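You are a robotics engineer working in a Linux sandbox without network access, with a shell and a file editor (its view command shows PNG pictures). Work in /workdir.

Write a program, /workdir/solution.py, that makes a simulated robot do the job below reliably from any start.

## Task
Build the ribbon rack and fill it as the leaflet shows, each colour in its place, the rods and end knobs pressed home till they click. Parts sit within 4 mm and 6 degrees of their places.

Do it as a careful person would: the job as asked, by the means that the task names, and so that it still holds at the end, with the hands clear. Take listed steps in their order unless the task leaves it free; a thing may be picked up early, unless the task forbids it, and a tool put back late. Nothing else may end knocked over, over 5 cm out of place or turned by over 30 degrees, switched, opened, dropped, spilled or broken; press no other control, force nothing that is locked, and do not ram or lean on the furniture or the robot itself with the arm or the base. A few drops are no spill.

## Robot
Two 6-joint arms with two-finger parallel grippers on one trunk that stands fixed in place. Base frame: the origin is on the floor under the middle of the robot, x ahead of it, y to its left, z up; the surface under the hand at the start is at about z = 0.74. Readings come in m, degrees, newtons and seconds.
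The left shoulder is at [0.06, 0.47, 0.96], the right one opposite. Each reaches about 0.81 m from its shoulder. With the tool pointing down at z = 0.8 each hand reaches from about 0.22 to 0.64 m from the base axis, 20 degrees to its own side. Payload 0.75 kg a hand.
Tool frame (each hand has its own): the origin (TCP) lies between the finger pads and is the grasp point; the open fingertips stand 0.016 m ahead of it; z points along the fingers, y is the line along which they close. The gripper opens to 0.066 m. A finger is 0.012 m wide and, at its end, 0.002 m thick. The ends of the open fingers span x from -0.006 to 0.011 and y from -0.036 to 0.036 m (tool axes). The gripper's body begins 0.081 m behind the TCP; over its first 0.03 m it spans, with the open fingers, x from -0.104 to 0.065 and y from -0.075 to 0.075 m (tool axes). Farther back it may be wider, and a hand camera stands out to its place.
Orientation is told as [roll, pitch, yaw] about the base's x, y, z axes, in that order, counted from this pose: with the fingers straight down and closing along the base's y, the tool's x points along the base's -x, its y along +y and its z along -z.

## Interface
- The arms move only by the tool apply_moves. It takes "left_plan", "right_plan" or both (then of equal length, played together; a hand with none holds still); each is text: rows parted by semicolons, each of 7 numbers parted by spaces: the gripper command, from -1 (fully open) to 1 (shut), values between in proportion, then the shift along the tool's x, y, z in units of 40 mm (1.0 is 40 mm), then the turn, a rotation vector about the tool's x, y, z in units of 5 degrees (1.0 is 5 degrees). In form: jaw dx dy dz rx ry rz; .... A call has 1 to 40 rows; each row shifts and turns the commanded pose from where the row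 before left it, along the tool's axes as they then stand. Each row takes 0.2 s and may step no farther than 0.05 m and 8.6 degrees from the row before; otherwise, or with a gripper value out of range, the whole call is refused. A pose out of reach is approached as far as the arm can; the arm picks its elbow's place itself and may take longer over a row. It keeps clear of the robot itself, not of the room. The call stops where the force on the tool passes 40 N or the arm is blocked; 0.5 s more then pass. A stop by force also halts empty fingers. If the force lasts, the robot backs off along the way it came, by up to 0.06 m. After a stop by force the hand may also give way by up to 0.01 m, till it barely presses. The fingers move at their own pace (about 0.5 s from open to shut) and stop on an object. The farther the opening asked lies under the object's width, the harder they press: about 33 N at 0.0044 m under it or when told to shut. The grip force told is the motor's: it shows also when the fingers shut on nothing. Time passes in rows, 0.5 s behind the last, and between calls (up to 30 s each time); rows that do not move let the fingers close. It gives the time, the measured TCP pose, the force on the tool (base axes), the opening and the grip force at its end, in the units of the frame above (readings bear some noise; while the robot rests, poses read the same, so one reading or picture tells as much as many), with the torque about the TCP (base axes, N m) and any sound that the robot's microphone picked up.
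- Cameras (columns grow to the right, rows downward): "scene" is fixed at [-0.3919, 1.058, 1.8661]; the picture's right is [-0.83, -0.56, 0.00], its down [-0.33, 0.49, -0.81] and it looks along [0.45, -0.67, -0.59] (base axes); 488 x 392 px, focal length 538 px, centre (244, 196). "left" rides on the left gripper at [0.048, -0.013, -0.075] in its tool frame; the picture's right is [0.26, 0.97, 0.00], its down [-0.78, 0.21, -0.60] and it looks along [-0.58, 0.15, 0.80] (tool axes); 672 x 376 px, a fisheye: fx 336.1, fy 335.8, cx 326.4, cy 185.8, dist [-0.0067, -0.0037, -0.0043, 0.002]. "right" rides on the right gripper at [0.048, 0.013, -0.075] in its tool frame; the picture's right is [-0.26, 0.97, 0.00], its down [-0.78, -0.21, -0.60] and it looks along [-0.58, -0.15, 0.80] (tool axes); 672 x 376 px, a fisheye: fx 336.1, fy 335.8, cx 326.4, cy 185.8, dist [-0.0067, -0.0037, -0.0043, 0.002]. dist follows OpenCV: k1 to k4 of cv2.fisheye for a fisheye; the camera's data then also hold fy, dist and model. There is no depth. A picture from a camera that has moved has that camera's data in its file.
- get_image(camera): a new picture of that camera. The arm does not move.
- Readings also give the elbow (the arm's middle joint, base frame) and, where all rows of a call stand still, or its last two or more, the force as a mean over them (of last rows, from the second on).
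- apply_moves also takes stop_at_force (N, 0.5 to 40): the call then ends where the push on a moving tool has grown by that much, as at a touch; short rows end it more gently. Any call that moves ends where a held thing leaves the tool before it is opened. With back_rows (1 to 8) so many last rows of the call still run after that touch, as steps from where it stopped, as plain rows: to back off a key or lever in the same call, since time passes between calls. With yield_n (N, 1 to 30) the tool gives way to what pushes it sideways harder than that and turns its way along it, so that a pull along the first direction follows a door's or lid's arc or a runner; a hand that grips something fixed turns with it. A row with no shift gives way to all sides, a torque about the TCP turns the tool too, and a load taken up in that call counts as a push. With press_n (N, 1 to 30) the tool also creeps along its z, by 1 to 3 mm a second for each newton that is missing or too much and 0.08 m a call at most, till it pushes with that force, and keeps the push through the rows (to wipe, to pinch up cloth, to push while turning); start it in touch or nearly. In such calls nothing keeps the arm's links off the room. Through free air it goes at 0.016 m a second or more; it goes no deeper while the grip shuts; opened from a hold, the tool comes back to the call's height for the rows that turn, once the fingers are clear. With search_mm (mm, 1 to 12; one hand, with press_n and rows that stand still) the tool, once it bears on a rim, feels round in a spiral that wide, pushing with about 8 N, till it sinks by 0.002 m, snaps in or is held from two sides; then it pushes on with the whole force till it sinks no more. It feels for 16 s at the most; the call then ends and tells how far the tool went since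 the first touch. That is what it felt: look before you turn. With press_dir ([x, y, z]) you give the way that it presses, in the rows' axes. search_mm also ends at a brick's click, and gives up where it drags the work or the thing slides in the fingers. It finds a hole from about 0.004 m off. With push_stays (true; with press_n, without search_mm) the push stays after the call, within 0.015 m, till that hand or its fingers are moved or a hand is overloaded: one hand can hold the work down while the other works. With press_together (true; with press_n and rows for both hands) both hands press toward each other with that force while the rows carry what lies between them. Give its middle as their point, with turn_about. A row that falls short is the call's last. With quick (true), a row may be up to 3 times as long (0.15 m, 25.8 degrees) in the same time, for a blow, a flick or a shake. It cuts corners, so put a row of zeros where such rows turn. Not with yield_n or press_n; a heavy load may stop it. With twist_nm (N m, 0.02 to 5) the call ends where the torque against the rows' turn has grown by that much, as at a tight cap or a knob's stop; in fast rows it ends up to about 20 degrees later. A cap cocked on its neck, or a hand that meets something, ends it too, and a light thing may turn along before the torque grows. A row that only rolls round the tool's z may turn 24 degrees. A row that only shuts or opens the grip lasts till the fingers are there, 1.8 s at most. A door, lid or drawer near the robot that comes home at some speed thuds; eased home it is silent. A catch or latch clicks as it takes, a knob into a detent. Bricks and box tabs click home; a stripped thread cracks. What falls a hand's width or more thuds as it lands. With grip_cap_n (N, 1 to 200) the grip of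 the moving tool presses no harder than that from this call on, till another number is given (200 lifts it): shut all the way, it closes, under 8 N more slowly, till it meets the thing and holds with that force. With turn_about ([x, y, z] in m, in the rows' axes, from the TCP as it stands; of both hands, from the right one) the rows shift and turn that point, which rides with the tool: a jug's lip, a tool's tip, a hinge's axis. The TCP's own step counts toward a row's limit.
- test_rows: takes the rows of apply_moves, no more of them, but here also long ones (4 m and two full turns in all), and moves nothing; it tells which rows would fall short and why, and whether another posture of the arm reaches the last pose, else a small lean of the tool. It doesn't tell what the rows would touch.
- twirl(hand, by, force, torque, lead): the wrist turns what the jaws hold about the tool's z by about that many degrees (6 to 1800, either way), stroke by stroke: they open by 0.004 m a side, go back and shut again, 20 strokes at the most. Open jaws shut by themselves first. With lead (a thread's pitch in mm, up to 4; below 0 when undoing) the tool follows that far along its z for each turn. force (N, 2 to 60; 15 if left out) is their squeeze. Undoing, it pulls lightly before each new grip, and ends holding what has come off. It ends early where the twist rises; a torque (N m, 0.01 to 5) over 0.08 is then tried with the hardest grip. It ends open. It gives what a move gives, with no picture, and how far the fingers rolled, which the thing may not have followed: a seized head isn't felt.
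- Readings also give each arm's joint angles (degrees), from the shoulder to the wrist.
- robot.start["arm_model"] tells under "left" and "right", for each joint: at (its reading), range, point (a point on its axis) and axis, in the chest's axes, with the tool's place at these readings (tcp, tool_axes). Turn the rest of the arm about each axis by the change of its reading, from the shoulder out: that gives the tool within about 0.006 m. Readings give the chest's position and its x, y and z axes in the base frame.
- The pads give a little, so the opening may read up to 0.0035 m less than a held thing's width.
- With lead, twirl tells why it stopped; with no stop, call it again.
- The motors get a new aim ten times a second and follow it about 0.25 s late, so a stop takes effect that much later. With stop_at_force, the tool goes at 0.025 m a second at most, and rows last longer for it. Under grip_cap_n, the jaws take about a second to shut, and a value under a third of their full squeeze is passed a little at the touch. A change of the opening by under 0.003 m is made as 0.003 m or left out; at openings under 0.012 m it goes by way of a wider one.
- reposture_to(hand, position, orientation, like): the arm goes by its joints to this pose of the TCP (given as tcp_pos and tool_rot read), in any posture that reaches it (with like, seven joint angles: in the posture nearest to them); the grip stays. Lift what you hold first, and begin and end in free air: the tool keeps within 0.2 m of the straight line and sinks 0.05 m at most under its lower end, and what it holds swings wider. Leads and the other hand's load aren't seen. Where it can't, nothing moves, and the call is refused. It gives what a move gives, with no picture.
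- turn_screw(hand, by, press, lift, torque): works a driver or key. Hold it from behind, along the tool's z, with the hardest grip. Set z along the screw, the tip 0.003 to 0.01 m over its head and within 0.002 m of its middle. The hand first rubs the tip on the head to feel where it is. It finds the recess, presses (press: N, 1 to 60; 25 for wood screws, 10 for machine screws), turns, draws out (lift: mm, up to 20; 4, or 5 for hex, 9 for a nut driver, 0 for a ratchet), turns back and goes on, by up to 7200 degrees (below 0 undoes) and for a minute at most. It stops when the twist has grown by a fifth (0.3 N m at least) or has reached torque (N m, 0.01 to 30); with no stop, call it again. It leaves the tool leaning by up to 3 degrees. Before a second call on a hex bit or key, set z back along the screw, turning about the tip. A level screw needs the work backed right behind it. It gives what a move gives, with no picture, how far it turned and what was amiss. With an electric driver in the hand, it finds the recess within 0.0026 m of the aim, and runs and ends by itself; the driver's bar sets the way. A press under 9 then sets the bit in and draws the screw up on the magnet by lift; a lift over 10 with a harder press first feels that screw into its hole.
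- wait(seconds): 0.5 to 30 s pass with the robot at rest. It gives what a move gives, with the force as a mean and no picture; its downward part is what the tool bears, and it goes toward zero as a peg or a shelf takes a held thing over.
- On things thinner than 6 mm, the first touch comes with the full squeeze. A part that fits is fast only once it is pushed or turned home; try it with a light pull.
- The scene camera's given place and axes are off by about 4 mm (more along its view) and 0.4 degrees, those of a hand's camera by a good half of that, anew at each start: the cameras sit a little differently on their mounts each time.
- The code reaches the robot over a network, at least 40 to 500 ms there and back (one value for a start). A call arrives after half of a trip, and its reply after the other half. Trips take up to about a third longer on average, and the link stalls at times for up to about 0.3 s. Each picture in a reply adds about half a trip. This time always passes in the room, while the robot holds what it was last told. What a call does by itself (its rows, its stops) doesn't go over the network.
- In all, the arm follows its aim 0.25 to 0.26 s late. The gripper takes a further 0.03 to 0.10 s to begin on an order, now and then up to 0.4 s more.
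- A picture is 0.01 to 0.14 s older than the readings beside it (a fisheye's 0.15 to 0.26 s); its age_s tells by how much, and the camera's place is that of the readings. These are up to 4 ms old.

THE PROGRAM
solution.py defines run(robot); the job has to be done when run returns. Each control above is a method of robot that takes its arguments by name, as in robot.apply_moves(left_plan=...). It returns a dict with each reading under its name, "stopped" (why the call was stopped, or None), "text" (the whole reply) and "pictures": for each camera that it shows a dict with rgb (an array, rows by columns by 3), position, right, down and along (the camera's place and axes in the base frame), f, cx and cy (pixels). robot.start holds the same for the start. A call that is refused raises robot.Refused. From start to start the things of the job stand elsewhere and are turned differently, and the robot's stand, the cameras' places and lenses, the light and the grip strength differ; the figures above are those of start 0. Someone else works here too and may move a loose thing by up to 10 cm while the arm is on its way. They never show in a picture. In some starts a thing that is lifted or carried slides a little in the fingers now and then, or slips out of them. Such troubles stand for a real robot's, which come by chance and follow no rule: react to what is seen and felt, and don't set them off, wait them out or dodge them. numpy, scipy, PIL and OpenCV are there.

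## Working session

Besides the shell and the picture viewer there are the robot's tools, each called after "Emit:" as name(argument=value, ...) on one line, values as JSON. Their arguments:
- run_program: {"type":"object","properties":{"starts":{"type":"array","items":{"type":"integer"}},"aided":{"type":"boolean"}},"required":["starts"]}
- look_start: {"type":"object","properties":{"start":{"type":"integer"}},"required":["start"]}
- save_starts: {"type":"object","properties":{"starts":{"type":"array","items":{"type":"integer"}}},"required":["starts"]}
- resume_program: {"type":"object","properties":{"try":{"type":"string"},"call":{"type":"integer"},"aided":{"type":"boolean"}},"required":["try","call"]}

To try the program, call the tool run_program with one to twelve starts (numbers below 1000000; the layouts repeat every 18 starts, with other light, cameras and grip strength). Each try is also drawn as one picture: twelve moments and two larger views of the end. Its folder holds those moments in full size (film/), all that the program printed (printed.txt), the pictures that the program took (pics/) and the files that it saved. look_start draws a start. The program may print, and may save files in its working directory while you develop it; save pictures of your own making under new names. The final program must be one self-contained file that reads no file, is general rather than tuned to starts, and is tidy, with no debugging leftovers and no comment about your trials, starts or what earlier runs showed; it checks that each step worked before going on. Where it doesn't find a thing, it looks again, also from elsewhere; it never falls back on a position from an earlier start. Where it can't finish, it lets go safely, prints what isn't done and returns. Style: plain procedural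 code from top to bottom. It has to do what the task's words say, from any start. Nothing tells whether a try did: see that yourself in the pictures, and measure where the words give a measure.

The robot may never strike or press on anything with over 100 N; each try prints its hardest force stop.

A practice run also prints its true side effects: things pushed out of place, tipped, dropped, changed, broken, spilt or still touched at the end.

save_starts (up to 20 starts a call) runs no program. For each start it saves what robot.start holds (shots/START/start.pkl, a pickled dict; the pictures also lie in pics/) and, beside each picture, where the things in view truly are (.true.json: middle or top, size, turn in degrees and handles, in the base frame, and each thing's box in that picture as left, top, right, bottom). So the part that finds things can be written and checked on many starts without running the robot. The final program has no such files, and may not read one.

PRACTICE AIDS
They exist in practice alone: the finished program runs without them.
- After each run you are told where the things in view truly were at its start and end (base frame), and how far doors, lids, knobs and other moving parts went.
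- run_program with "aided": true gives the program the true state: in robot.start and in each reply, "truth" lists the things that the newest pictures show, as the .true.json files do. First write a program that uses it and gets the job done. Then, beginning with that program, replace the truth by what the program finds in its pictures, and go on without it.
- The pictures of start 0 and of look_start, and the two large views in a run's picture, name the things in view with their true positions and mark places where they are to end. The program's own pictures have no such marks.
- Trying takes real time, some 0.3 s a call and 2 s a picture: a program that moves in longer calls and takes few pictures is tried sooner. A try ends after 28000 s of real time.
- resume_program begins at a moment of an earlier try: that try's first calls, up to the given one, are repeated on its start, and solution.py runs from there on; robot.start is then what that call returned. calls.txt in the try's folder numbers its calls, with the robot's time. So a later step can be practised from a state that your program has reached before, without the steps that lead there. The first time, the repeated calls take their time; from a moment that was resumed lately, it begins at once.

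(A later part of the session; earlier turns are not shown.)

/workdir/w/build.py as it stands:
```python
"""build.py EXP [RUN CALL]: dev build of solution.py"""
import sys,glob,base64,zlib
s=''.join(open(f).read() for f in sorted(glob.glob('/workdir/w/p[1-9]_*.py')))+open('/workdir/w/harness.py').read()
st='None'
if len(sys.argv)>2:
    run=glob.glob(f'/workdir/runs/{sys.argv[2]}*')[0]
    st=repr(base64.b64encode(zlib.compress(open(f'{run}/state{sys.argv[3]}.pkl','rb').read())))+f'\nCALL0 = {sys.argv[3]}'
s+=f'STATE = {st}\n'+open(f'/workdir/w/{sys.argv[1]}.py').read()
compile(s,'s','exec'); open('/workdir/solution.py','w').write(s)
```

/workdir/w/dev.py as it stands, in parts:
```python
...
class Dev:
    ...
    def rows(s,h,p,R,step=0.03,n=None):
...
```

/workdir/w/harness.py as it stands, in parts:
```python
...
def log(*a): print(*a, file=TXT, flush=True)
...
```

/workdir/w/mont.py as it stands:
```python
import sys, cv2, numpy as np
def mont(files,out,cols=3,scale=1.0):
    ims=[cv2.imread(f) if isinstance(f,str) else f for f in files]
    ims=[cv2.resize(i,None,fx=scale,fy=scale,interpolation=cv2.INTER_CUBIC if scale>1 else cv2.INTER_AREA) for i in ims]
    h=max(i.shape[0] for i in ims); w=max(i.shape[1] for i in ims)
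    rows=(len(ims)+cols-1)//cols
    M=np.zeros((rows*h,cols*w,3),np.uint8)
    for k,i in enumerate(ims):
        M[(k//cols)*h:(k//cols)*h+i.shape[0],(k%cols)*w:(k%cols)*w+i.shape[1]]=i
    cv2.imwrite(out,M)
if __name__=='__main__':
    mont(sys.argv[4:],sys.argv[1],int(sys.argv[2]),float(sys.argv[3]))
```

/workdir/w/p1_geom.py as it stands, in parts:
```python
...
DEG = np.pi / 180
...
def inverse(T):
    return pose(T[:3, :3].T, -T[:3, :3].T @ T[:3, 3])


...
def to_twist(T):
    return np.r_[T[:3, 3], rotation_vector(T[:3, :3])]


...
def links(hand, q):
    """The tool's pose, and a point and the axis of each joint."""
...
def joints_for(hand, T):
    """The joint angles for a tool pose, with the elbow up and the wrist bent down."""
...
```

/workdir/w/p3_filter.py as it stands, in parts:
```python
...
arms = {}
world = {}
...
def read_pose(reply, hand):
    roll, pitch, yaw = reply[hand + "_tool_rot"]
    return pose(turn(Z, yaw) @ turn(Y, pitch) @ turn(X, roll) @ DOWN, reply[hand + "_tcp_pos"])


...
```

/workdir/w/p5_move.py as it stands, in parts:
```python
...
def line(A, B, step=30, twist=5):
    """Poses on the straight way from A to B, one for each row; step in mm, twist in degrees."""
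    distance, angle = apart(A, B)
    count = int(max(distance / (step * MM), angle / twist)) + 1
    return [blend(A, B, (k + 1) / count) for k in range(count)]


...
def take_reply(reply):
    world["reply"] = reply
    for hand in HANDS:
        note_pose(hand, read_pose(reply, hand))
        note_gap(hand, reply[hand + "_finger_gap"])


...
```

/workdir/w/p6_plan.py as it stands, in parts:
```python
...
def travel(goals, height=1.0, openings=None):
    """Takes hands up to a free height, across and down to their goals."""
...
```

```bash
cd /workdir; cut -c1-200 runs/006_start7/log.txt | grep -v " see " | sed 's/  */ /g'; grep " see " runs/006_start7/log.txt | tail -8 | cut -c1-160
```

```text
 #1 l t3 n8 at [ 306. 260. 1040.] err [-1.2 -0.4 1. -0.6 0.3 0.1] F [3.8, -4.4, 1.5] gap 65.9 g 0.0
 #1 r t3 n5 at [ 306. -379. 1039.] err [-1. 1.3 0.1 0.2 0. -0. ] F [3.8, 0.5, 0.9] gap 65.9 g 0.1
 #4 l t6 n6 at [ 270. 293. 1017.] err [ 1.2 1.6 0.7 -0. -0.6 -0.1] F [4.5, -2.5, 2.8] gap 65.9 g 0.0
 #4 r t6 n6 at [ 275. -350. 1017.] err [ 0.5 -2.2 1. -0.5 -0.6 -0.1] F [3.8, 2.1, 2.9] gap 65.9 g 0.1
 #7 l t10 n9 at [ 269. 137. 1014.] err [-0. -0.5 -2.1 0.5 -0.2 -0.1] F [-2.4, 5.7, -3.4] gap 65.9 g 0.1
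 #7 r t10 n9 at [ 275. -499. 1017.] err [ 1. 0.9 0.1 0.6 -0.8 0.1] F [2.1, -0.4, 0.3] gap 65.9 g 0.0
 #10 l t15 n13 at [349. 30. 983.] err [-1.1 -0.5 -1.1 0.2 0.2 0.2] F [1.3, -1.5, 2.4] gap 65.9 g 0.0
base True [438.13 -91.2 768.01 -0.03 -0. -1.87]
 #12 r t19 n10 at [ 325. -217. 978.] err [ 2. -2. -5.5 -1.4 0.2 -0. ] F [0.3, 1.0, 2.4] gap 65.9 g 0.1
base True [438.13 -91.77 767.98 -0.02 -0.01 -1.84]
== survey call 13
 #14 l t23 n10 at [ 299. 302. 1051.] err [-0.7 1.9 1.3 -0.6 0. -0.1] F [3.7, -3.0, 1.6] gap 65.9 g 0.1
ease 3.957091694004106 [ 47.84 64.04 39.62 3.37 72.56 -41.23]
 #15 r t26 n11 at [456. -19. 856.] err [ 1.2 -2.1 -2.2 -0.4 0.1 -0.1] F [-6.9, -9.0, -0.5] gap 65.9 g 0.0
 #17 r t29 n4 at [455. -17. 816.] err [ 0.6 0.2 -2.1 -0.4 0.3 0.1] F [3.2, 2.5, 1.9] gap 65.9 g 0.0
 servo 0 [ 0.3 0.6 -1.9 -0.4 0.2 0. ] slack [ 0.1 -0.88 0.62 0.52 -0.5 -0.18 0.08 0.3 1. 0.14 0.43 0.07]
 #19 r t30 n1 at [453. -19. 810.] err [-2.1 -1.8 -8.3 -0.8 0.7 0. ] F [5.0, 6.2, -0.5] gap 65.9 g 0.0
 servo 1 [-2. -1.1 -8.3 -0.8 0.7 -0. ] slack [ 0.09 -1.32 0.7 0.5 -0.64 -0.18 0.09 0.74 1. 0.14 0.47 0.07]
 #21 r t32 n1 at [452. -19. 806.] err [ -3. -2.6 -12.3 -0.8 0.7 -0.1] F [6.7, 6.8, -1.5] gap 65.9 g 0.0
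 servo 2 [ -2.7 -1.9 -12.4 -0.9 0.7 -0.1] slack [ 0.08 -1.7 0.23 0.49 -0.41 -0.2 0.1 0.87 0.83 0.14 0.41 0.08]
 #23 r t34 n2 at [457. -14. 824.] err [ 1.8 2.9 5.8 0.4 -0.2 -0. ] F [3.4, 3.2, -2.2] gap 65.9 g 0.1
 servo 3 [ 2. 3.3 7.1 0.5 -0.3 -0.1] slack [ 0.08 -2.05 1.28 0.45 -0.97 -0.23 0.1 0.97 0.15 0.14 0.09 0.08]
 #25 r t36 n3 at [457. -15. 805.] err [ 1.9 1.3 6.9 0.4 -0.5 0.2] F [-1.0, -0.7, 1.1] gap 65.9 g 0.0
 servo 0 [ 2.1 1.9 7.1 0.3 -0.5 0.2] slack [ 0.08 -1.8 1.52 0.45 -1.07 -0.16 0.09 1.11 0.26 0.14 0.15 0.07]
 #27 r t38 n1 at [455. -16. 800.] err [ 0.4 0.2 1.7 0.1 -0.3 0.2] F [0.9, 2.6, 2.0] gap 65.9 g 0.0
 servo 1 [ 0.8 0.8 1.7 0.1 -0.3 0.1] slack [ 0.08 -1.61 1.39 0.53 -1. -0.09 0.09 1.17 0.22 0.16 0.11 0.13]
 #29 r t39 n1 at [455. -16. 800.] err [ 0.2 0.2 1.4 0.2 -0.2 -0. ] F [0.0, 0.4, -0.7] gap 65.9 g 0.1
 servo 2 [ 0.5 0.8 1.3 0.1 -0.2 -0.1] slack [ 0.09 -0.83 1.23 0.52 -0.87 -0.08 0.09 0.59 0.17 0.15 0.09 0.13]
 #31 r t41 n1 at [456. -17. 799.] err [ 0.6 0.2 1.2 0.2 -0.2 -0.1] F [3.3, 2.6, 1.1] gap 65.9 g 0.2
 servo 3 [ 0.6 0.7 1. 0.1 -0.2 -0.1] slack [ 0.09 -0.4 1.14 0.52 -0.81 -0.09 0.09 0.42 0.15 0.15 0.09 0.14]
 #33 r t43 n1 at [456. -18. 792.] err [-1. -1.3 -5.9 -0.3 0.4 -0. ] F [-8.7, -9.4, 0.7] gap 65.9 g 0.1
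 servo 0 [-0.7 -0.6 -5.9 -0.4 0.4 -0.1] slack [ 0.1 -0.63 1.02 0.47 -0.72 -0.08 0.09 0.3 0.24 0.14 0.16 0.14]
 #35 r t44 n1 at [456. -18. 793.] err [-0.6 -1.1 -5.2 -0.4 0.3 -0.1] F [1.1, 2.2, 0.0] gap 65.9 g 0.1
 servo 1 [-0.3 -0.7 -5. -0.5 0.3 -0.1] slack [ 0.1 -0.95 1.11 0.47 -0.76 -0.09 0.09 0.48 0.29 0.14 0.18 0.14]
 #37 r t46 n1 at [456. -18. 793.] err [-0.7 -1.2 -5.6 -0.5 0.3 -0. ] F [6.4, 6.6, 0.1] gap 65.9 g 0.0
 servo 2 [-0.5 -0.9 -5.6 -0.5 0.4 -0.1] slack [ 0.1 -1.33 1.24 0.52 -0.83 -0.11 0.09 0.6 0.35 0.16 0.21 0.15]
 #39 r t48 n1 at [455. -21. 787.] err [ -2.2 -2.4 -11. -0.8 0.9 -0.1] F [9.2, 10.9, -1.2] gap 65.9 g 0.0
 servo 0 [ -1.8 -1.6 -10.8 -0.8 0.9 -0.1] slack [ 0.11 -2.08 1.39 0.45 -0.93 -0.11 0.08 0.81 0.4 0.14 0.25 0.15]
 #41 r t50 n2 at [458. -20. 797.] err [ 0.8 -1.5 -1.7 -0.2 -0.3 0. ] F [8.8, 10.3, -1.5] gap 65.9 g 0.1
 servo 1 [ 1. -0.8 -1.6 -0.2 -0.3 -0. ] slack [ 0.11 -1.97 1.08 0.63 -0.76 -0.1 0.08 0.78 0.31 0.14 0.2 0.15]
 #43 r t51 n1 at [456. -19. 798.] err [-0.6 -0.7 -0.2 0. 0.2 -0. ] F [0.4, 0.2, -2.3] gap 65.9 g 0.0
 servo 2 [-0.4 0.1 -0.3 0. 0.1 -0. ] slack [ 0.11 -1.86 0.79 0.57 -0.72 -0.1 0.08 0.75 0.23 0.14 0.22 0.14]
 #45 r t53 n1 at [456. -18. 800.] err [ 0.7 0.5 0.5 -0. -0.2 -0. ] F [-0.7, -0.7, -2.3] gap 65.9 g 0.0
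 servo 0 [ 1.1 1. 0.8 -0. -0.2 -0. ] slack [ 0.1 -1.95 0.95 0.65 -0.75 -0.14 0.07 0.77 0.27 0.14 0.24 0.11]
 #47 r t54 n1 at [456. -18. 801.] err [ 0.8 0.7 1.2 0.1 -0.2 0. ] F [5.9, 6.2, -2.5] gap 65.9 g 0.1
 servo 1 [ 1.1 1.2 1.3 0. -0.3 -0. ] slack [ 0.09 -1.96 1.05 0.69 -0.76 -0.15 0.08 0.77 0.3 0.16 0.24 0.12]
 #49 r t56 n1 at [455. -18. 799.] err [-0.2 0.7 -0.7 0.3 0.1 -0.1] F [0.1, 0.4, -2.7] gap 65.9 g 0.0
 servo 2 [-0.2 1.3 -0.6 0.2 0.1 -0.1] slack [ 0.1 -1.97 1.01 0.58 -0.69 -0.14 0.07 0.78 0.29 0.14 0.21 0.11]
 #51 r t58 n1 at [458. -15. 798.] err [ 2.8 1. 7.8 0.5 -0.9 -0.1] F [-7.7, -8.7, 0.1] gap 65.9 g 0.1
 servo 0 [ 2.9 1.6 8.1 0.4 -0.9 -0.1] slack [ 0.11 -1.51 0.86 0.7 -0.58 -0.15 0.08 1.15 0.4 0.14 0.18 0.1 ]
 #53 r t59 n1 at [452. -18. 787.] err [-3. -1.6 -3.4 -0.4 0.9 0.2] F [-8.5, -10.1, 0.7] gap 65.9 g 0.1
 servo 1 [-2.7 -0.8 -3.2 -0.4 0.8 0.1] slack [ 0.11 -1.62 0.76 0.54 -0.73 -0.09 0.08 1.11 0.35 0.14 0.09 0.07]
 #55 r t61 n1 at [455. -18. 787.] err [-0.2 -1.9 -3.1 -0.5 -0. 0.2] F [-0.2, 0.7, -3.0] gap 65.9 g 0.1
 servo 2 [-0.1 -1.4 -2.8 -0.6 -0. 0.2] slack [ 0.1 -1.7 0.66 0.68 -0.73 -0.06 0.08 1.16 0.31 0.14 0.09 0.09]
 #57 r t63 n1 at [455. -17. 791.] err [ 0.5 -0.3 0.7 0. -0.1 -0.1] F [0.8, 1.5, -2.0] gap 65.9 g 0.1
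 servo 3 [ 0.6 0.2 1.1 0. -0.2 -0.1] slack [ 0.11 -1.6 0.58 0.72 -0.68 -0.08 0.08 1.12 0.28 0.15 0.09 0.08]
== over call 58
 #59 r t65 n5 at [456. -15. 774.] err [ 0.9 1.8 4.8 0.6 -0.1 -0.3] F [2.2, 2.3, 3.6] gap 65.9 g 0.0
== in call 60
 #61 r t68 n5 at [465. -14. 776.] err [-3.5 3.5 1.6 -0.1 -0.2 3.6] F [-10.5, -11.1, 4.6] gap 65.9 g 0.0
lag [-0.41 -0.27 0.95 0.42 -1.13 3.16] [0.18, 0.38, 0.93]
base [-0.04 0.2 1.39 -0.11 -0.21 -2.96]
 #63 r t70 n5 at [477. -18. 778.] err [-3.7 5.9 3.7 0.2 -0.8 5. ] F [-9.4, -6.7, 5.1] gap 65.5 g 0.0
lag [-0.6 0.1 0.55 0.49 -0.51 4.37] [-0.1, 0.0, 0.94]
base [ -2.97 1.14 1.93 0.27 -0.64 -11.13]
 #65 r t72 n5 at [497. -35. 781.] err [ 0.1 2.8 6.5 -0.1 -0.8 3.1] F [-5.3, -6.5, -1.4] gap 65.9 g 0.1
lag [-0.24 -2.35 1.62 0.77 -1.27 2.79] [0.08, -0.06, 0.79]
base [ -5.03 0.98 4.19 -0.02 -0.52 -27.83]
 #67 r t75 n5 at [508. -49. 781.] err [ 0.1 5.1 6.7 -0.1 -0.9 4.2] F [2.5, 1.5, -2.5] gap 65.9 g 0.0
lag [-0.42 -2.69 2.31 0.82 -1.44 3.64] [-0.05, -0.05, 0.88]
base [ -3.64 2.89 2.82 0.08 -0.66 -41.57]
 #69 r t77 n4 at [510. -47. 882.] err [ 1.1 1.9 0.9 0.4 -0.1 0.3] F [-0.4, -0.7, 1.2] gap 65.9 g 0.1
== end call 70
  #56 r see mat:29/0.66 base:251/1.00 up:10/1.00 rod1:34/0.74 rod2:26/0.85 rod3:29/0.79 knob1:14/0.93 knob2:16/0.81 knob3:29/0.97
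  #58 r see mat:31/0.87 base:265/1.00 up:13/0.92 rod1:39/0.79 rod2:31/0.90 rod3:33/0.91 knob1:14/0.93 knob2:17/0.82 knob3:27/0.89
  #60 r see mat:18/0.89 base:205/1.00 up:8/1.00 rod1:25/0.88 rod2:18/0.94 rod3:25/0.88 knob1:13/1.00 knob2:21/0.81 knob3:24/0.88
  #62 r see mat:18/0.94 base:212/0.92 rod1:29/0.79 rod2:24/0.83 rod3:33/0.88 knob1:8/0.62
  #64 r see mat:34/0.62 base:216/0.88 rod1:35/0.86 rod2:35/0.86 rod3:28/0.89
  #66 r see mat:29/0.86 base:224/0.75 rod1:41/0.83
  #68 r see mat:9/1.00 base:226/0.89
  #70 r see mat:9/1.00 base:182/0.93 knob2:22/0.95 knob3:22/1.00
```

```bash
cd /workdir/w; cat > j.py <<'EOF'
exec(open('/workdir/w/off.py').read())
run=glob.glob(f'/workdir/runs/{sys.argv[1]}*')[0]; h=sys.argv[2]; L=pickle.load(open(run+'/log.pkl','rb')); prev=None
for e in L:
    if 'reply' not in e: continue
    r=e['reply']; qm=joints_for(h,read_pose(r,h)); qc=joints_for(h,e['aim'][h]); qr=np.delete(r[h+'_joint angles'],2)
    T,P,A=links(h,qm); tau=np.einsum('ij,ij->i',A,np.cross(T[:3,3]-P,r[h+'_wrist_force'])+r[h+'_wrist_torque'])
    if prev is not None and int(sys.argv[3])<=e['n']<=int(sys.argv[4]):
        k=[1,2,4]; print(e['n'],'q',qm[k],'dcmd',(qc-prev[1])[k],'dq',(qm-prev[0])[k],'lag',(qc-qm)[k],'tau',tau[k],'F',r[h+'_wrist_force'])
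    prev=qm,qc
EOF
python3 j.py 006 right 14 59
```

```text
14 q [ -0.35 106.66  65.43] dcmd [0. 0. 0.] dq [ 0.05  0.15 -0.1 ] lag [ 0.46  0.01 -0.04] tau [ 0.   -0.13  0.03] F [0.2, 0.5, 0.4]
15 q [59.91 31.55 83.7 ] dcmd [ 60.12 -75.89  18.11] dq [ 60.26 -75.11  18.27] lag [ 0.32 -0.76 -0.2 ] tau [1.65 2.62 2.38] F [-6.9, -9.0, -0.5]
17 q [62.36 33.84 79.02] dcmd [ 1.33  5.03 -5.86] dq [ 2.46  2.29 -4.68] lag [-0.8   1.98 -1.38] tau [-1.55 -1.34 -0.64] F [3.2, 2.5, 1.9]
19 q [62.26 35.2  78.38] dcmd [-1.37  1.21 -0.56] dq [-0.1   1.36 -0.64] lag [-2.07  1.82 -1.3 ] tau [-0.83 -1.67 -1.51] F [5.0, 6.2, -0.5]
21 q [62.07 36.35 77.42] dcmd [-0.82 -0.05 -0.11] dq [-0.19  1.15 -0.96] lag [-2.69  0.63 -0.45] tau [-0.56 -1.84 -1.87] F [6.7, 6.8, -1.5]
23 q [61.78 33.29 79.11] dcmd [-0.72 -2.13  0.99] dq [-0.29 -3.06  1.69] lag [-3.12  1.56 -1.15] tau [ 0.79 -0.27 -0.81] F [3.4, 3.2, -2.2]
25 q [62.26 36.18 75.7 ] dcmd [ 2.94  3.23 -3.59] dq [ 0.48  2.89 -3.41] lag [-0.67  1.9  -1.33] tau [-0.37  0.05  0.33] F [-1.0, -0.7, 1.1]
27 q [62.37 36.99 75.14] dcmd [ 0.39  0.4  -0.2 ] dq [ 0.1   0.81 -0.56] lag [-0.38  1.48 -0.97] tau [-1.48 -1.11 -0.39] F [0.9, 2.6, 2.0]
29 q [62.34 37.12 75.08] dcmd [-0.92 -0.16  0.25] dq [-0.03  0.13 -0.06] lag [-1.27  1.19 -0.66] tau [ 0.3   0.07 -0.12] F [0.0, 0.4, -0.7]
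31 q [62.46 36.91 75.18] dcmd [ 0.79 -0.24  0.05] dq [ 0.12 -0.21  0.1 ] lag [-0.6   1.17 -0.71] tau [-1.16 -1.19 -0.66] F [3.3, 2.6, 1.1]
33 q [63.63 35.9  75.71] dcmd [ 1.37 -1.45  0.75] dq [ 1.17 -1.01  0.54] lag [-0.4   0.72 -0.49] tau [1.59 2.82 2.39] F [-8.7, -9.4, 0.7]
35 q [63.75 35.51 76.  ] dcmd [-1.03  0.4  -0.27] dq [ 0.12 -0.39  0.29] lag [-1.55  1.51 -1.05] tau [-0.32 -0.51 -0.4 ] F [1.1, 2.2, 0.0]
37 q [63.84 35.41 76.1 ] dcmd [-0.51  0.17 -0.07] dq [ 0.09 -0.1   0.1 ] lag [-2.14  1.79 -1.22] tau [-1.47 -2.16 -1.69] F [6.4, 6.6, 0.1]
39 q [63.69 36.71 75.54] dcmd [-1.15  1.46 -0.74] dq [-0.14  1.3  -0.56] lag [-3.16  1.95 -1.4 ] tau [-1.59 -3.08 -2.66] F [9.2, 10.9, -1.2]
41 q [62.25 37.82 74.6 ] dcmd [-1.    0.28 -0.19] dq [-1.44  1.11 -0.94] lag [-2.72  1.13 -0.64] tau [-1.13 -2.75 -2.48] F [8.8, 10.3, -1.5]
43 q [62.26 37.54 75.01] dcmd [ 0.17 -0.73  0.59] dq [ 0.01 -0.27  0.41] lag [-2.56  0.67 -0.46] tau [ 1.18  0.47 -0.19] F [0.4, 0.2, -2.3]
45 q [61.96 37.77 74.84] dcmd [-0.5   0.97 -0.77] dq [-0.3   0.23 -0.17] lag [-2.76  1.42 -1.06] tau [1.44 0.86 0.13] F [-0.7, -0.7, -2.3]
47 q [61.86 37.84 74.78] dcmd [-0.07  0.14 -0.01] dq [-0.09  0.07 -0.06] lag [-2.73  1.48 -1.01] tau [ 0.19 -1.3  -1.61] F [5.9, 6.2, -2.5]
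49 q [61.88 38.2  74.49] dcmd [-0.01  0.12 -0.  ] dq [ 0.02  0.35 -0.29] lag [-2.76  1.25 -0.72] tau [ 1.44  0.62 -0.16] F [0.1, 0.4, -2.7]
51 q [62.24 37.58 73.9 ] dcmd [ 2.82 -1.46 -0.37] dq [ 0.36 -0.61 -0.6 ] lag [-0.3  0.4 -0.5] tau [1.77 2.81 2.25] F [-7.7, -8.7, 0.1]
53 q [63.26 37.71 74.59] dcmd [0.76 0.74 0.37] dq [1.01 0.12 0.69] lag [-0.56  1.02 -0.83] tau [1.75 3.03 2.49] F [-8.5, -10.1, 0.7]
55 q [63.16 37.82 74.1 ] dcmd [-2.42 -0.05 -0.47] dq [-0.1   0.12 -0.49] lag [-2.88  0.85 -0.81] tau [ 1.62  0.7  -0.16] F [-0.2, 0.7, -3.0]
57 q [62.85 37.72 73.97] dcmd [-0.12 -0.2   0.02] dq [-0.31 -0.1  -0.13] lag [-2.68  0.76 -0.65] tau [ 0.84  0.11 -0.39] F [0.8, 1.5, -2.0]
59 q [64.41 37.94 71.78] dcmd [ 4.17  0.4  -2.25] dq [ 1.56  0.22 -2.2 ] lag [-0.08  0.94 -0.71] tau [-2.62 -1.79 -0.53] F [2.2, 2.3, 3.6]
```

```bash
cd /workdir/w; cat > x2.py <<'EOF'
def raw(h, dq, rest=2, n=1):
    arm = arms[h]; q = joints_for(h, arm['aim']); rows = []
    for k in range(n):
        for aim in line(arm['aim'], links(h, q + np.array(dq) * (k + 1) / n)[0], 49, 8.4):
            rows.append(np.r_[-1, to_twist(inverse(arm['aim']) @ aim) / np.repeat([0.04, 5 * DEG], 3)]); arm['aim'] = aim
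    rows += [np.r_[-1, np.zeros(6)]] * rest
    take_reply(world['robot'].apply_moves(**{h + '_plan': '; '.join(' '.join('%.6f' % v for v in r) for r in rows)}))
def main():
    h = 'right'; E = np.eye(6)
    travel({h: links(h, np.array([20, 55, 40, 0, 80, 0.]))[0]}, 0.9)
    for j in (2, 1):
        raw(h, E[j] * 4, 0)
        for k in range(3): raw(h, np.zeros(6), 0)
        for s, n in ((-0.4, 12), (0.4, 10)):
            for k in range(n): raw(h, E[j] * s, 1)
        raw(h, -E[j] * 4, 0)
        for k in range(3): raw(h, np.zeros(6), 0)
EOF
python3 build.py x2
```

```text
(no output)
```

Emit:
run_program(starts=[7])

```text
start 7: the program ran to its end; ended at 65 s after 61 calls; force stops 0; side effects: none; picture: runs/007_start7/film.png
truly, at the start (base frame, m): rack base middle [0.439, -0.089, 0.754], turned -92.0 degrees; rack upright middle [0.447, 0.315, 0.828], turned -3.0 degrees; ribbon spool middle [0.437, -0.386, 0.774], turned -1.0 degrees; ribbon spool middle [0.534, -0.444, 0.774], turned -1.0 degrees; ribbon spool middle [0.339, -0.384, 0.774], turned -1.0 degrees; ribbon spool middle [0.536, -0.332, 0.774], turned -1.0 degrees; ribbon spool middle [0.435, -0.498, 0.774], turned -1.0 degrees; ribbon spool middle [0.338, -0.44, 0.774], turned -1.0 degrees; ribbon spool middle [0.535, -0.388, 0.774], turned -1.0 degrees; ribbon spool middle [0.337, -0.496, 0.774], turned -1.0 degrees; ribbon spool middle [0.438, -0.33, 0.774], turned -1.0 degrees; ribbon spool middle [0.533, -0.5, 0.774], turned -1.0 degrees; ribbon spool middle [0.34, -0.328, 0.774], turned -1.0 degrees; ribbon spool middle [0.436, -0.442, 0.774], turned -1.0 degrees; guide bar middle [0.329, 0.202, 0.768], turned -93.0 degrees; long rod middle [0.56,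 0.195, 0.762], turned -3.0 degrees
truly, at the end (base frame, m): rack base middle [0.439, -0.089, 0.754], turned -92.0 degrees; rack upright middle [0.447, 0.315, 0.828], turned -3.0 degrees; ribbon spool middle [0.437, -0.386, 0.774], turned -1.0 degrees; ribbon spool middle [0.534, -0.444, 0.774], turned -1.0 degrees; ribbon spool middle [0.339, -0.384, 0.774], turned -1.0 degrees; ribbon spool middle [0.536, -0.332, 0.774], turned -1.0 degrees; ribbon spool middle [0.338, -0.44, 0.774], turned -1.0 degrees; ribbon spool middle [0.535, -0.388, 0.774], turned -1.0 degrees; ribbon spool middle [0.337, -0.496, 0.774], turned -1.0 degrees; ribbon spool middle [0.438, -0.33, 0.774], turned -1.0 degrees; ribbon spool middle [0.533, -0.5, 0.774], turned -1.0 degrees; ribbon spool middle [0.34, -0.328, 0.774], turned -1.0 degrees; ribbon spool middle [0.436, -0.442, 0.774], turned -1.0 degrees; guide bar middle [0.329, 0.202, 0.768], turned -93.0 degrees; long rod middle [0.56, 0.195, 0.762], turned -3.0 degrees; end knob middle [0.398, 0.243, 0.759], turned -3.0 degrees
calls 61 real 29
```

```bash
cd /workdir/w; sed -i "s/print(e\['n'\],'q',qm\[k\],/print(e['n'],/; s/'tau',tau\[k\],//" j.py; python3 j.py 007 right 1 70 | sed 's/  */ /g'
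```

```text
2 dcmd [-0. 4. -0.] dq [ 0.25 4.47 -0.42] lag [-0.87 1.48 -0.61] F [5.2, 1.4, 0.6]
3 dcmd [ 0. -0. 0.] dq [ 0. 0.21 -0.01] lag [-0.87 1.26 -0.6 ] F [-2.4, -1.6, 0.5]
4 dcmd [ 0. -0. 0.] dq [ 0.01 -0.02 0.01] lag [-0.88 1.29 -0.61] F [-2.2, -1.2, 0.1]
5 dcmd [ 0. -0. 0.] dq [-0.01 0.05 -0.03] lag [-0.86 1.24 -0.58] F [-3.4, -1.3, -0.4]
6 dcmd [ 0. -0.4 0. ] dq [-0.12 -0.43 0.44] lag [-0.74 1.27 -1.02] F [-10.5, -2.9, -0.8]
7 dcmd [ 0. -0.4 0. ] dq [ 0.12 -0.24 -0.18] lag [-0.87 1.11 -0.84] F [-1.4, 0.2, 0.9]
8 dcmd [ 0. -0.4 0. ] dq [-0.11 -0.14 -0.05] lag [-0.76 0.85 -0.79] F [-9.2, -3.9, 0.4]
9 dcmd [ 0. -0.4 0. ] dq [ 0.02 -1.01 0.3 ] lag [-0.78 1.46 -1.08] F [-9.6, -3.2, -0.3]
10 dcmd [ 0. -0.4 0. ] dq [ 0.07 -0. -0.47] lag [-0.85 1.06 -0.61] F [4.8, 2.5, 0.3]
11 dcmd [ 0. -0.4 0. ] dq [-0.09 -0.32 0.21] lag [-0.76 0.98 -0.82] F [-3.6, -0.5, 0.0]
12 dcmd [ 0. -0.4 0. ] dq [-0.02 -0.41 0.13] lag [-0.74 0.99 -0.96] F [-10.3, -4.0, -0.8]
13 dcmd [ 0. -0.4 0. ] dq [-0.01 -0.35 -0.05] lag [-0.73 0.94 -0.91] F [-9.5, -3.9, -1.1]
14 dcmd [ 0. -0.4 0. ] dq [-0.06 -0.4 0.07] lag [-0.67 0.94 -0.97] F [-7.6, -3.5, 0.6]
15 dcmd [ 0. -0.4 0. ] dq [ 0.22 -1.3 0.38] lag [-0.88 1.84 -1.36] F [-11.6, -4.2, -1.1]
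16 dcmd [ 0. -0.4 0. ] dq [ 0.04 0.01 -0.45] lag [-0.93 1.43 -0.9 ] F [2.7, 0.1, 0.5]
17 dcmd [ 0. -0.4 0. ] dq [-0.01 -0.15 -0.04] lag [-0.92 1.18 -0.86] F [-4.9, -0.7, -0.1]
18 dcmd [-0. 0.4 -0. ] dq [ 0.04 -0.06 0.02] lag [-0.96 1.64 -0.88] F [-0.2, -1.0, 0.7]
19 dcmd [-0. 0.4 -0. ] dq [ 0.03 -0.03 0.1 ] lag [-0.99 2.07 -0.98] F [0.0, -0.6, 0.1]
20 dcmd [-0. 0.4 -0. ] dq [ 0.01 0.87 -0.18] lag [-1.01 1.61 -0.8 ] F [2.2, 2.1, 0.4]
21 dcmd [-0. 0.4 -0. ] dq [ 0.03 0.44 -0.08] lag [-1.04 1.56 -0.72] F [2.6, 0.4, 1.1]
22 dcmd [-0. 0.4 -0. ] dq [-0.04 0.51 0.03] lag [-1. 1.46 -0.76] F [-1.2, -0.7, 0.2]
23 dcmd [-0. 0.4 -0. ] dq [ 0.12 0.77 -0.09] lag [-1.12 1.09 -0.67] F [-9.0, -3.1, -0.5]
24 dcmd [-0. 0.4 -0. ] dq [-0.09 0.8 -0.11] lag [-1.03 0.69 -0.56] F [-7.8, -3.1, -1.3]
25 dcmd [-0. 0.4 -0. ] dq [ 0.03 0.31 -0.24] lag [-1.06 0.78 -0.32] F [6.9, 3.2, 0.4]
26 dcmd [-0. 0.4 -0. ] dq [ 0.16 -0.25 0.49] lag [-1.22 1.43 -0.81] F [-1.4, 0.3, 0.3]
27 dcmd [-0. 0.4 -0. ] dq [-0.08 0.6 -0.22] lag [-1.14 1.23 -0.59] F [4.0, 1.1, -0.1]
28 dcmd [ 0. -4. 0.] dq [-0.19 -3.7 0.29] lag [-0.95 0.93 -0.88] F [-8.6, -2.9, 0.1]
29 dcmd [ 0. -0. 0.] dq [-0.07 0. -0.14] lag [-0.88 0.92 -0.74] F [-8.6, -3.0, -1.0]
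30 dcmd [ 0. -0. 0.] dq [ 0.07 -0.16 0.09] lag [-0.96 1.08 -0.83] F [-6.4, -1.9, -0.1]
31 dcmd [ 0. -0. 0.] dq [ 0.05 -0.11 0.06] lag [-1. 1.2 -0.89] F [-6.6, -2.3, -0.2]
32 dcmd [ 4. 0. -0.] dq [ 2.73 -0.1 -0.13] lag [ 0.27 1.29 -0.77] F [-7.0, -2.0, 4.8]
33 dcmd [ 0. -0. 0.] dq [ 0.01 0.01 -0.01] lag [ 0.26 1.29 -0.75] F [-8.2, -2.6, 5.8]
34 dcmd [ 0. -0. 0.] dq [ 0.01 -0.03 0.01] lag [ 0.25 1.31 -0.76] F [-8.4, -4.4, 4.8]
35 dcmd [ 0. -0. 0.] dq [ 0.04 -0.07 0.02] lag [ 0.21 1.38 -0.79] F [-7.6, -2.5, 6.1]
36 dcmd [-0.4 -0. 0. ] dq [ 0.06 -0.07 0.11] lag [-0.26 1.45 -0.89] F [-12.4, -4.8, 2.6]
37 dcmd [-0.4 -0. 0. ] dq [ 0.03 -0.08 0.05] lag [-0.69 1.53 -0.94] F [-2.3, -0.5, 3.0]
38 dcmd [-0.4 -0. 0. ] dq [ 0.01 -0.02 0.01] lag [-1.1 1.55 -0.95] F [-4.1, -1.7, 0.4]
39 dcmd [-0.4 -0. 0. ] dq [0. 0. 0.] lag [-1.5 1.55 -0.95] F [-8.4, -2.3, -1.3]
40 dcmd [-0.4 -0. 0. ] dq [ 0.05 -0.34 0.3 ] lag [-1.95 1.89 -1.25] F [3.2, 0.7, -0.2]
41 dcmd [-0.4 -0. 0. ] dq [ 0.02 -0.17 0.15] lag [-2.36 2.07 -1.4 ] F [0.8, -0.1, -1.3]
42 dcmd [-0.4 -0. 0. ] dq [-0.11 0.46 -0.55] lag [-2.65 1.61 -0.86] F [9.7, 3.3, -1.5]
43 dcmd [-0.4 -0. 0. ] dq [-0.22 0.25 -0.13] lag [-2.83 1.36 -0.73] F [4.2, 1.1, -1.6]
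44 dcmd [-0.4 -0. 0. ] dq [-0.34 0.03 0.02] lag [-2.89 1.34 -0.75] F [5.6, 2.2, -2.3]
45 dcmd [-0.4 -0. 0. ] dq [-0.07 -0.26 0.23] lag [-3.21 1.59 -0.98] F [5.6, 1.9, -2.7]
46 dcmd [-0.4 -0. 0. ] dq [-0.12 -0.31 0.34] lag [-3.49 1.91 -1.32] F [-0.6, -0.3, -2.5]
47 dcmd [-0.4 -0. 0. ] dq [-0.9 0.08 -0.18] lag [-2.99 1.83 -1.13] F [13.4, 5.9, -1.0]
48 dcmd [ 0.4 0. -0. ] dq [ 0.08 0.29 -0.47] lag [-2.67 1.53 -0.66] F [11.6, 5.0, 0.7]
49 dcmd [ 0.4 0. -0. ] dq [-0.12 0.51 -0.18] lag [-2.15 1.03 -0.48] F [5.1, 2.3, -0.5]
50 dcmd [ 0.4 0. -0. ] dq [-0.12 0.19 -0.08] lag [-1.63 0.84 -0.41] F [-1.6, 0.2, -0.9]
51 dcmd [ 0.4 0. -0. ] dq [ 0.01 -0.22 0.21] lag [-1.24 1.06 -0.61] F [-0.5, -0.4, 0.1]
52 dcmd [ 0.4 0. -0. ] dq [ 0.09 -0.27 0.18] lag [-0.93 1.33 -0.8 ] F [-10.5, -3.7, -0.5]
53 dcmd [ 0.4 0. -0. ] dq [ 0.06 -0.07 -0.1 ] lag [-0.6 1.39 -0.7 ] F [3.9, 1.1, 1.2]
54 dcmd [ 0.4 0. -0. ] dq [ 0.12 0.05 -0.07] lag [-0.32 1.35 -0.63] F [-1.3, 0.5, -0.1]
55 dcmd [ 0.4 0. -0. ] dq [0.53 0.32 0.05] lag [-0.45 1.03 -0.68] F [-11.5, -4.2, 0.3]
56 dcmd [ 0.4 0. -0. ] dq [ 0.53 -0.33 0. ] lag [-0.58 1.37 -0.69] F [-10.0, -2.8, 1.1]
57 dcmd [ 0.4 0. -0. ] dq [ 0.18 0.33 -0.11] lag [-0.36 1.04 -0.58] F [-4.5, -1.2, 1.1]
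58 dcmd [-4. -0. 0.] dq [-1.33 0.03 0.1 ] lag [-3.03 1. -0.68] F [-0.9, 0.0, -2.9]
59 dcmd [ 0. -0. 0.] dq [-0.07 -0.08 0.05] lag [-2.96 1.08 -0.72] F [-1.0, -0.6, -3.3]
60 dcmd [ 0. -0. 0.] dq [-0.19 0.24 -0.15] lag [-2.78 0.85 -0.58] F [-1.1, -0.4, -3.8]
61 dcmd [ 0. -0. 0.] dq [ 0.07 -0.22 0.16] lag [-2.84 1.07 -0.73] F [-0.6, -0.2, -2.8]
```

```bash
cd /workdir/w; python3 - <<'EOF'
s=open('x2.py').read()
s=s[:s.index('    for j in (2, 1):')]+'''    def rows(t): 
        take_reply(world['robot'].apply_moves(right_plan=t)); r = world['reply']
        return '%.1f/%.2f' % (r['right_wrist_force'][0] * .94 + r['right_wrist_force'][1] * .34, joints_for(h, arms[h]['read'])[2])
    z = '; -1 0 0 0 0 0 0'
    for name, a in (('zero', '0 0 0 0 0 0'), ('1um', '0 0.000025 0 0 0 0'), ('0.1mm', '0 0.0025 0 0 0 0'), ('0.4mm', '0 0.01 0 0 0 0'), ('2mm', '0 0.05 0 0 0 0'), ('10mm', '0 0.25 0 0 0 0'), ('roll', '0 0 0 0 0 0.1')):
        b = ' '.join('%.6f' % -float(v) for v in a.split())
        log(name, *[rows('-1 ' + (a, b)[k % 2] + z) for k in range(10)])
    log('ramp x 0.1mm', *[rows('-1 -0.0025 0 0 0 0 0' + z) for k in range(24)])
    log('ramp y 0.1mm', *[rows('-1 0 0.0025 0 0 0 0' + z) for k in range(12)])
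    log(world['robot'].test_rows(right_plan='-1 0 0 0.1 0 0 0')['text'])
'''
open('x2.py','w').write(s)
EOF
python3 build.py x2
```

```text
(no output)
```

Emit:
run_program(starts=[7])

```text
start 7: the program ran to its end; ended at 118 s after 108 calls; force stops 0; side effects: none; picture: runs/008_start7/film.png
truly, at the start (base frame, m): rack base middle [0.439, -0.089, 0.754], turned -92.0 degrees; rack upright middle [0.447, 0.315, 0.828], turned -3.0 degrees; ribbon spool middle [0.437, -0.386, 0.774], turned -1.0 degrees; ribbon spool middle [0.534, -0.444, 0.774], turned -1.0 degrees; ribbon spool middle [0.339, -0.384, 0.774], turned -1.0 degrees; ribbon spool middle [0.536, -0.332, 0.774], turned -1.0 degrees; ribbon spool middle [0.435, -0.498, 0.774], turned -1.0 degrees; ribbon spool middle [0.338, -0.44, 0.774], turned -1.0 degrees; ribbon spool middle [0.535, -0.388, 0.774], turned -1.0 degrees; ribbon spool middle [0.337, -0.496, 0.774], turned -1.0 degrees; ribbon spool middle [0.438, -0.33, 0.774], turned -1.0 degrees; ribbon spool middle [0.533, -0.5, 0.774], turned -1.0 degrees; ribbon spool middle [0.34, -0.328, 0.774], turned -1.0 degrees; ribbon spool middle [0.436, -0.442, 0.774], turned -1.0 degrees; guide bar middle [0.329, 0.202, 0.768], turned -93.0 degrees; long rod middle [0.56, 0.195, 0.762], turned -3.0 degrees
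truly, at the end (base frame, m): rack base middle [0.439, -0.089, 0.754], turned -92.0 degrees; rack upright middle [0.447, 0.315, 0.828], turned -3.0 degrees; ribbon spool middle [0.437, -0.386, 0.774], turned -1.0 degrees; ribbon spool middle [0.534, -0.444, 0.774], turned -1.0 degrees; ribbon spool middle [0.339, -0.384, 0.774], turned -1.0 degrees; ribbon spool middle [0.536, -0.332, 0.774], turned -1.0 degrees; ribbon spool middle [0.338, -0.44, 0.774], turned -1.0 degrees; ribbon spool middle [0.535, -0.388, 0.774], turned -1.0 degrees; ribbon spool middle [0.337, -0.496, 0.774], turned -1.0 degrees; ribbon spool middle [0.438, -0.33, 0.774], turned -1.0 degrees; ribbon spool middle [0.533, -0.5, 0.774], turned -1.0 degrees; ribbon spool middle [0.34, -0.328, 0.774], turned -1.0 degrees; ribbon spool middle [0.436, -0.442, 0.774], turned -1.0 degrees; guide bar middle [0.329, 0.202, 0.768], turned -93.0 degrees; long rod middle [0.56, 0.195, 0.762], turned -3.0 degrees; end knob middle [0.398, 0.243, 0.759], turned -3.0 degrees
calls 108 real 50
```

```bash
cd /workdir; cat runs/008_start7/log.txt | cut -c1-400 | head -20
```

```text
  #1 r t3 n11 at [ 620. -264.  849.] err [-0.7  2.3 -9.1  0.2  1.   0.2] F [-1.7, 0.0, 0.9] gap 65.9 g 0.1
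zero -1.8/38.38 -1.5/38.60 -1.6/38.71 -2.3/38.74 -1.5/38.49 -1.1/38.59 -2.7/38.75 -2.4/38.82 -2.5/38.84 -2.6/38.97
1um -3.0/38.72 -2.5/38.82 -2.9/38.61 2.0/38.62 3.5/38.77 3.1/38.61 2.6/38.94 2.6/39.04 2.6/39.21 1.9/39.04
0.1mm 0.2/39.13 1.4/39.04 6.4/39.39 4.4/39.60 5.0/39.42 3.7/39.50 3.9/39.62 2.0/39.70 7.8/39.49 7.0/39.58
0.4mm 6.2/39.69 5.8/39.78 5.1/39.85 4.6/39.89 -0.9/39.96 -1.5/39.85 -0.6/39.84 -1.0/39.84 -0.1/39.73 0.6/39.73
2mm 3.1/39.71 -1.2/39.78 3.3/39.68 5.0/39.79 3.8/39.87 -1.6/39.84 3.9/39.84 4.1/39.84 1.2/39.90 4.0/39.90
10mm -2.6/39.97 -2.4/40.06 -7.7/39.79 -4.2/40.10 4.3/39.76 8.1/39.79 2.9/39.87 -0.0/39.97 2.7/39.81 -0.4/39.86
roll -7.8/40.07 0.3/39.94 4.1/39.97 4.1/40.08 2.7/40.08 3.1/39.85 -6.4/39.93 -5.9/40.04 -6.6/39.95 -5.3/39.78
ramp x 0.1mm -4.1/40.12 -6.2/40.03 -5.9/39.91 -9.5/39.81 -9.2/39.71 -6.7/39.52 -7.1/39.76 -5.9/39.68 -5.9/39.58 -4.5/39.50 -4.0/39.49 -9.4/39.37 -9.5/39.44 -8.6/39.33 -7.2/39.28 -11.0/38.99 -9.6/39.11 -9.1/39.02 -8.7/38.94 -8.0/38.85 -11.7/38.90 -10.4/38.79 -8.0/38.63 -7.5/38.59
ramp y 0.1mm -7.3/38.51 -7.3/38.44 -7.2/38.44 -1.0/37.90 1.8/38.04 1.7/37.88 1.5/37.92 1.2/38.02 0.5/38.06 0.3/38.16 -11.7/38.06 -11.3/37.97
every row is in reach
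== end call 108
```

```bash
cd /workdir/w; python3 - <<'EOF'
exec(open('/workdir/w/off.py').read())
L=pickle.load(open('/workdir/runs/007_start7/log.pkl','rb')); h='right'
for e in L[33:57]:
    r=e['reply']; qm=joints_for(h,read_pose(r,h)); qr=np.delete(r[h+'_joint angles'],2); A=e['aim'][h]
    print(e['n'],qr,(qm-qr).round(1),(A[:3,3]*1e3).round(1),(np.array(r[h+'_tcp_pos'])*1e3),r[h+'_tool_rot'],r[h+'_wrist_force'],r[h+'_wrist_torque'])
print(L[40]['kw'])
EOF
```

```text
34 [20.1 59.8 38.3  0.4 80.6 -0.3] [ 0.  -0.1  0.1  0.  -0.1  0.1] [ 610.9 -266.   808.2] [ 614.4 -265.1  817.6] [0.4, -1.4, 20.3] [-8.4, -4.4, 4.8] [0.21, -0.73, -0.06]
35 [20.1 59.8 38.2  0.4 80.6 -0.3] [ 0.  -0.   0.1  0.  -0.1  0.1] [ 610.9 -266.   808.2] [ 614.5 -265.1  817.5] [0.4, -1.4, 20.3] [-7.6, -2.5, 6.1] [0.24, -0.73, -0.07]
36 [20.2 59.9 38.1  0.3 80.8 -0.3] [-0.1 -0.   0.1  0.  -0.2 -0. ] [ 611.9 -265.6  812.3] [ 614.4 -265.5  817.2] [0.3, -1.3, 20.4] [-12.4, -4.8, 2.6] [0.18, -0.52, 0.01]
37 [20.2 60.  38.   0.2 80.8 -0.3] [-0.  -0.1  0.2  0.  -0.2  0. ] [ 612.8 -265.3  816.4] [ 614.5 -265.5  817.3] [0.2, -1.3, 20.4] [-2.3, -0.5, 3.0] [0.09, -0.24, 0.01]
38 [20.2 60.  38.   0.4 80.8 -0.3] [-0.  -0.1  0.1  0.  -0.1  0. ] [ 613.7 -264.9  820.5] [ 614.3 -264.9  817.3] [0.4, -1.3, 20.4] [-4.1, -1.7, 0.4] [-0.02, -0.07, 0.02]
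39 [20.2 59.9 38.1  0.4 80.7 -0.4] [-0.  -0.   0.   0.  -0.   0.1] [ 614.6 -264.6  824.7] [ 614.3 -264.9  817.3] [0.4, -1.3, 20.4] [-8.4, -2.3, -1.3] [0.04, -0.15, -0.01]
40 [20.2 60.  37.8  0.3 81.1 -0.3] [-0.1 -0.1  0.   0.  -0.1 -0. ] [ 615.5 -264.3  828.8] [ 614.8 -265.4  818.6] [0.3, -1.3, 20.4] [3.2, 0.7, -0.2] [-0.01, 0.14, -0.03]
41 [20.2 59.9 37.7  0.4 81.1 -0.4] [-0.1  0.1 -0.1  0.   0.   0.1] [ 616.4 -264.   832.9] [ 614.8 -265.   819.3] [0.4, -1.3, 20.4] [0.8, -0.1, -1.3] [-0.04, -0.01, -0.01]
42 [20.2 59.9 37.9  0.4 80.8 -0.3] [-0.  -0.   0.2  0.  -0.2 -0. ] [ 617.2 -263.7  837.1] [ 615.  -264.8  818.1] [0.4, -1.5, 20.4] [9.7, 3.3, -1.5] [-0.01, 0.05, -0.02]
43 [20.2 59.7 38.3  0.2 80.5 -0.3] [-0.  -0.1  0.   0.  -0.1  0. ] [ 618.  -263.4  841.2] [ 615.2 -265.5  819.1] [0.2, -1.6, 20.4] [4.2, 1.1, -1.6] [0.03, -0.03, -0.02]
44 [20.2 59.3 38.3  0.2 80.5 -0.3] [-0.  -0.   0.1  0.  -0.   0. ] [ 618.7 -263.1  845.4] [ 615.8 -265.2  822.5] [0.2, -1.9, 20.4] [5.6, 2.2, -2.3] [-0.02, -0.03, 0.0]
45 [20.2 59.2 38.1  0.2 80.7 -0.3] [-0.  0.  0.  0. -0.  0.] [ 619.5 -262.8  849.5] [ 616.2 -265.   824.6] [0.2, -2.0, 20.4] [5.6, 1.9, -2.7] [-0.05, 0.03, 0.0]
46 [20.2 59.1 37.7  0.3 81.1 -0.3] [-0.  -0.   0.1 -0.1 -0.1  0. ] [ 620.2 -262.6  853.7] [ 616.6 -264.9  827.5] [0.2, -2.1, 20.4] [-0.6, -0.3, -2.5] [0.02, -0.18, -0.01]
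47 [20.2 58.3 37.7  0.3 81.  -0.3] [-0.  -0.1  0.2 -0.1 -0.2  0. ] [ 620.9 -262.3  857.9] [ 618.7 -263.9  836.4] [0.2, -3.1, 20.4] [13.4, 5.9, -1.0] [-0.07, 0.14, 0.0]
48 [20.2 58.3 38.2  0.3 80.4 -0.3] [-0.1 -0.  -0.   0.  -0.  -0. ] [ 620.2 -262.6  853.7] [ 619.  -263.9  834.1] [0.3, -3.2, 20.4] [11.6, 5.0, 0.7] [-0.1, 0.13, 0.0]
49 [20.1 58.2 38.6  0.4 80.2 -0.3] [ 0.  -0.1  0.1  0.  -0.  -0. ] [ 619.5 -262.8  849.5] [ 617.8 -264.   832.7] [0.4, -3.0, 20.4] [5.1, 2.3, -0.5] [-0.05, -0.04, 0.0]
50 [20.1 58.1 38.6  0.3 80.3 -0.3] [ 0.1 -0.1  0.3 -0.1 -0.2  0. ] [ 618.7 -263.1  845.4] [ 617.7 -264.5  832.9] [0.2, -3.0, 20.4] [-1.6, 0.2, -0.9] [0.09, -0.13, -0.01]
51 [20.1 58.1 38.4  0.3 80.5 -0.3] [ 0.  -0.1  0.2 -0.1 -0.2  0. ] [ 618.  -263.4  841.2] [ 617.9 -264.6  833.9] [0.2, -3.0, 20.4] [-0.5, -0.4, 0.1] [0.0, -0.02, 0.02]
52 [20.1 58.1 38.4  0.5 80.5 -0.4] [ 0.   0.  -0.  -0.1 -0.   0.1] [ 617.2 -263.7  837.1] [ 617.9 -263.8  834.4] [0.4, -3.0, 20.4] [-10.5, -3.7, -0.5] [0.03, -0.17, -0.04]
53 [20.1 58.2 38.3  0.4 80.4 -0.4] [ 0.  -0.   0.   0.  -0.   0.1] [ 616.4 -264.   832.9] [ 618.4 -263.8  834.1] [0.4, -3.1, 20.4] [3.9, 1.1, 1.2] [-0.02, 0.15, -0.01]
54 [20.1 58.3 38.4  0.5 80.4 -0.4] [ 0.   0.  -0.  -0.1 -0.1  0.1] [ 615.5 -264.3  828.8] [ 618.2 -263.9  832.6] [0.4, -3.0, 20.4] [-1.3, 0.5, -0.1] [-0.04, 0.08, -0.01]
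55 [20.1 59.  38.3  0.3 80.6 -0.4] [ 0.  -0.1  0.4  0.  -0.2  0.1] [ 614.6 -264.6  824.7] [ 615.8 -265.2  825.4] [0.3, -2.1, 20.4] [-11.5, -4.2, 0.3] [0.0, -0.15, 0.0]
56 [20.1 59.5 38.2  0.4 80.5 -0.4] [-0.  -0.1  0.1 -0.1 -0.1  0. ] [ 613.7 -264.9  820.5] [ 616.  -265.4  821.7] [0.3, -1.9, 20.4] [-10.0, -2.8, 1.1] [0.03, -0.19, 0.02]
57 [20.1 59.5 38.7  0.4 80.3 -0.4] [ 0.   0.1 -0.   0.  -0.   0. ] [ 612.8 -265.3  816.4] [ 614.5 -265.5  818.1] [0.4, -1.5, 20.4] [-4.5, -1.2, 1.1] [-0.02, -0.03, -0.02]
{'right_plan': '-1.000000 -0.027212 0.000725 -0.102336 0.000195 -0.079997 -0.000618; -1.000000 0.000000 0.000000 0.000000 0.000000 0.000000 0.000000'}
```

```bash
cd /workdir/w; python3 - <<'EOF'
exec(open('/workdir/w/off.py').read())
import matplotlib; matplotlib.use('Agg'); import matplotlib.pyplot as plt
L=[e for e in pickle.load(open('/workdir/runs/008_start7/log.pkl','rb')) if 'right_tcp_pos' in e.get('reply',{})]; h='right'
Q=np.array([joints_for(h,read_pose(e['reply'],h)) for e in L]); Qr=np.array([np.delete(e['reply'][h+'_joint angles'],2) for e in L])
tau=[]
for e,q in zip(L,Q):
    r=e['reply'];T,P,A=links(h,q); tau.append(np.einsum('ij,ij->i',A,np.cross(T[:3,3]-P,r[h+'_wrist_force'])+r[h+'_wrist_torque']))
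tau=np.array(tau); F=np.array([e['reply'][h+'_wrist_force']+e['reply'][h+'_wrist_torque'] for e in L])
f,a=plt.subplots(5,1,figsize=(14,11))
for i,j in enumerate((1,2,4)): a[i].plot(Q[:,j],'.-'); a[i].plot(Qr[:,j],'x'); a[i].grid(); a[i].set_ylabel(f'q{j+1}')
a[3].plot(F[:,:3],'.-'); a[4].plot(F[:,3:],'.-'); a[3].grid(); a[4].grid()
plt.tight_layout(); plt.savefig('a.png',dpi=90); print(joints_for(h,L[0]['aim'][h]))
EOF
```

```text
Traceback (most recent call last):
  File "<stdin>", line 2, in <module>
ModuleNotFoundError: No module named 'matplotlib'
```

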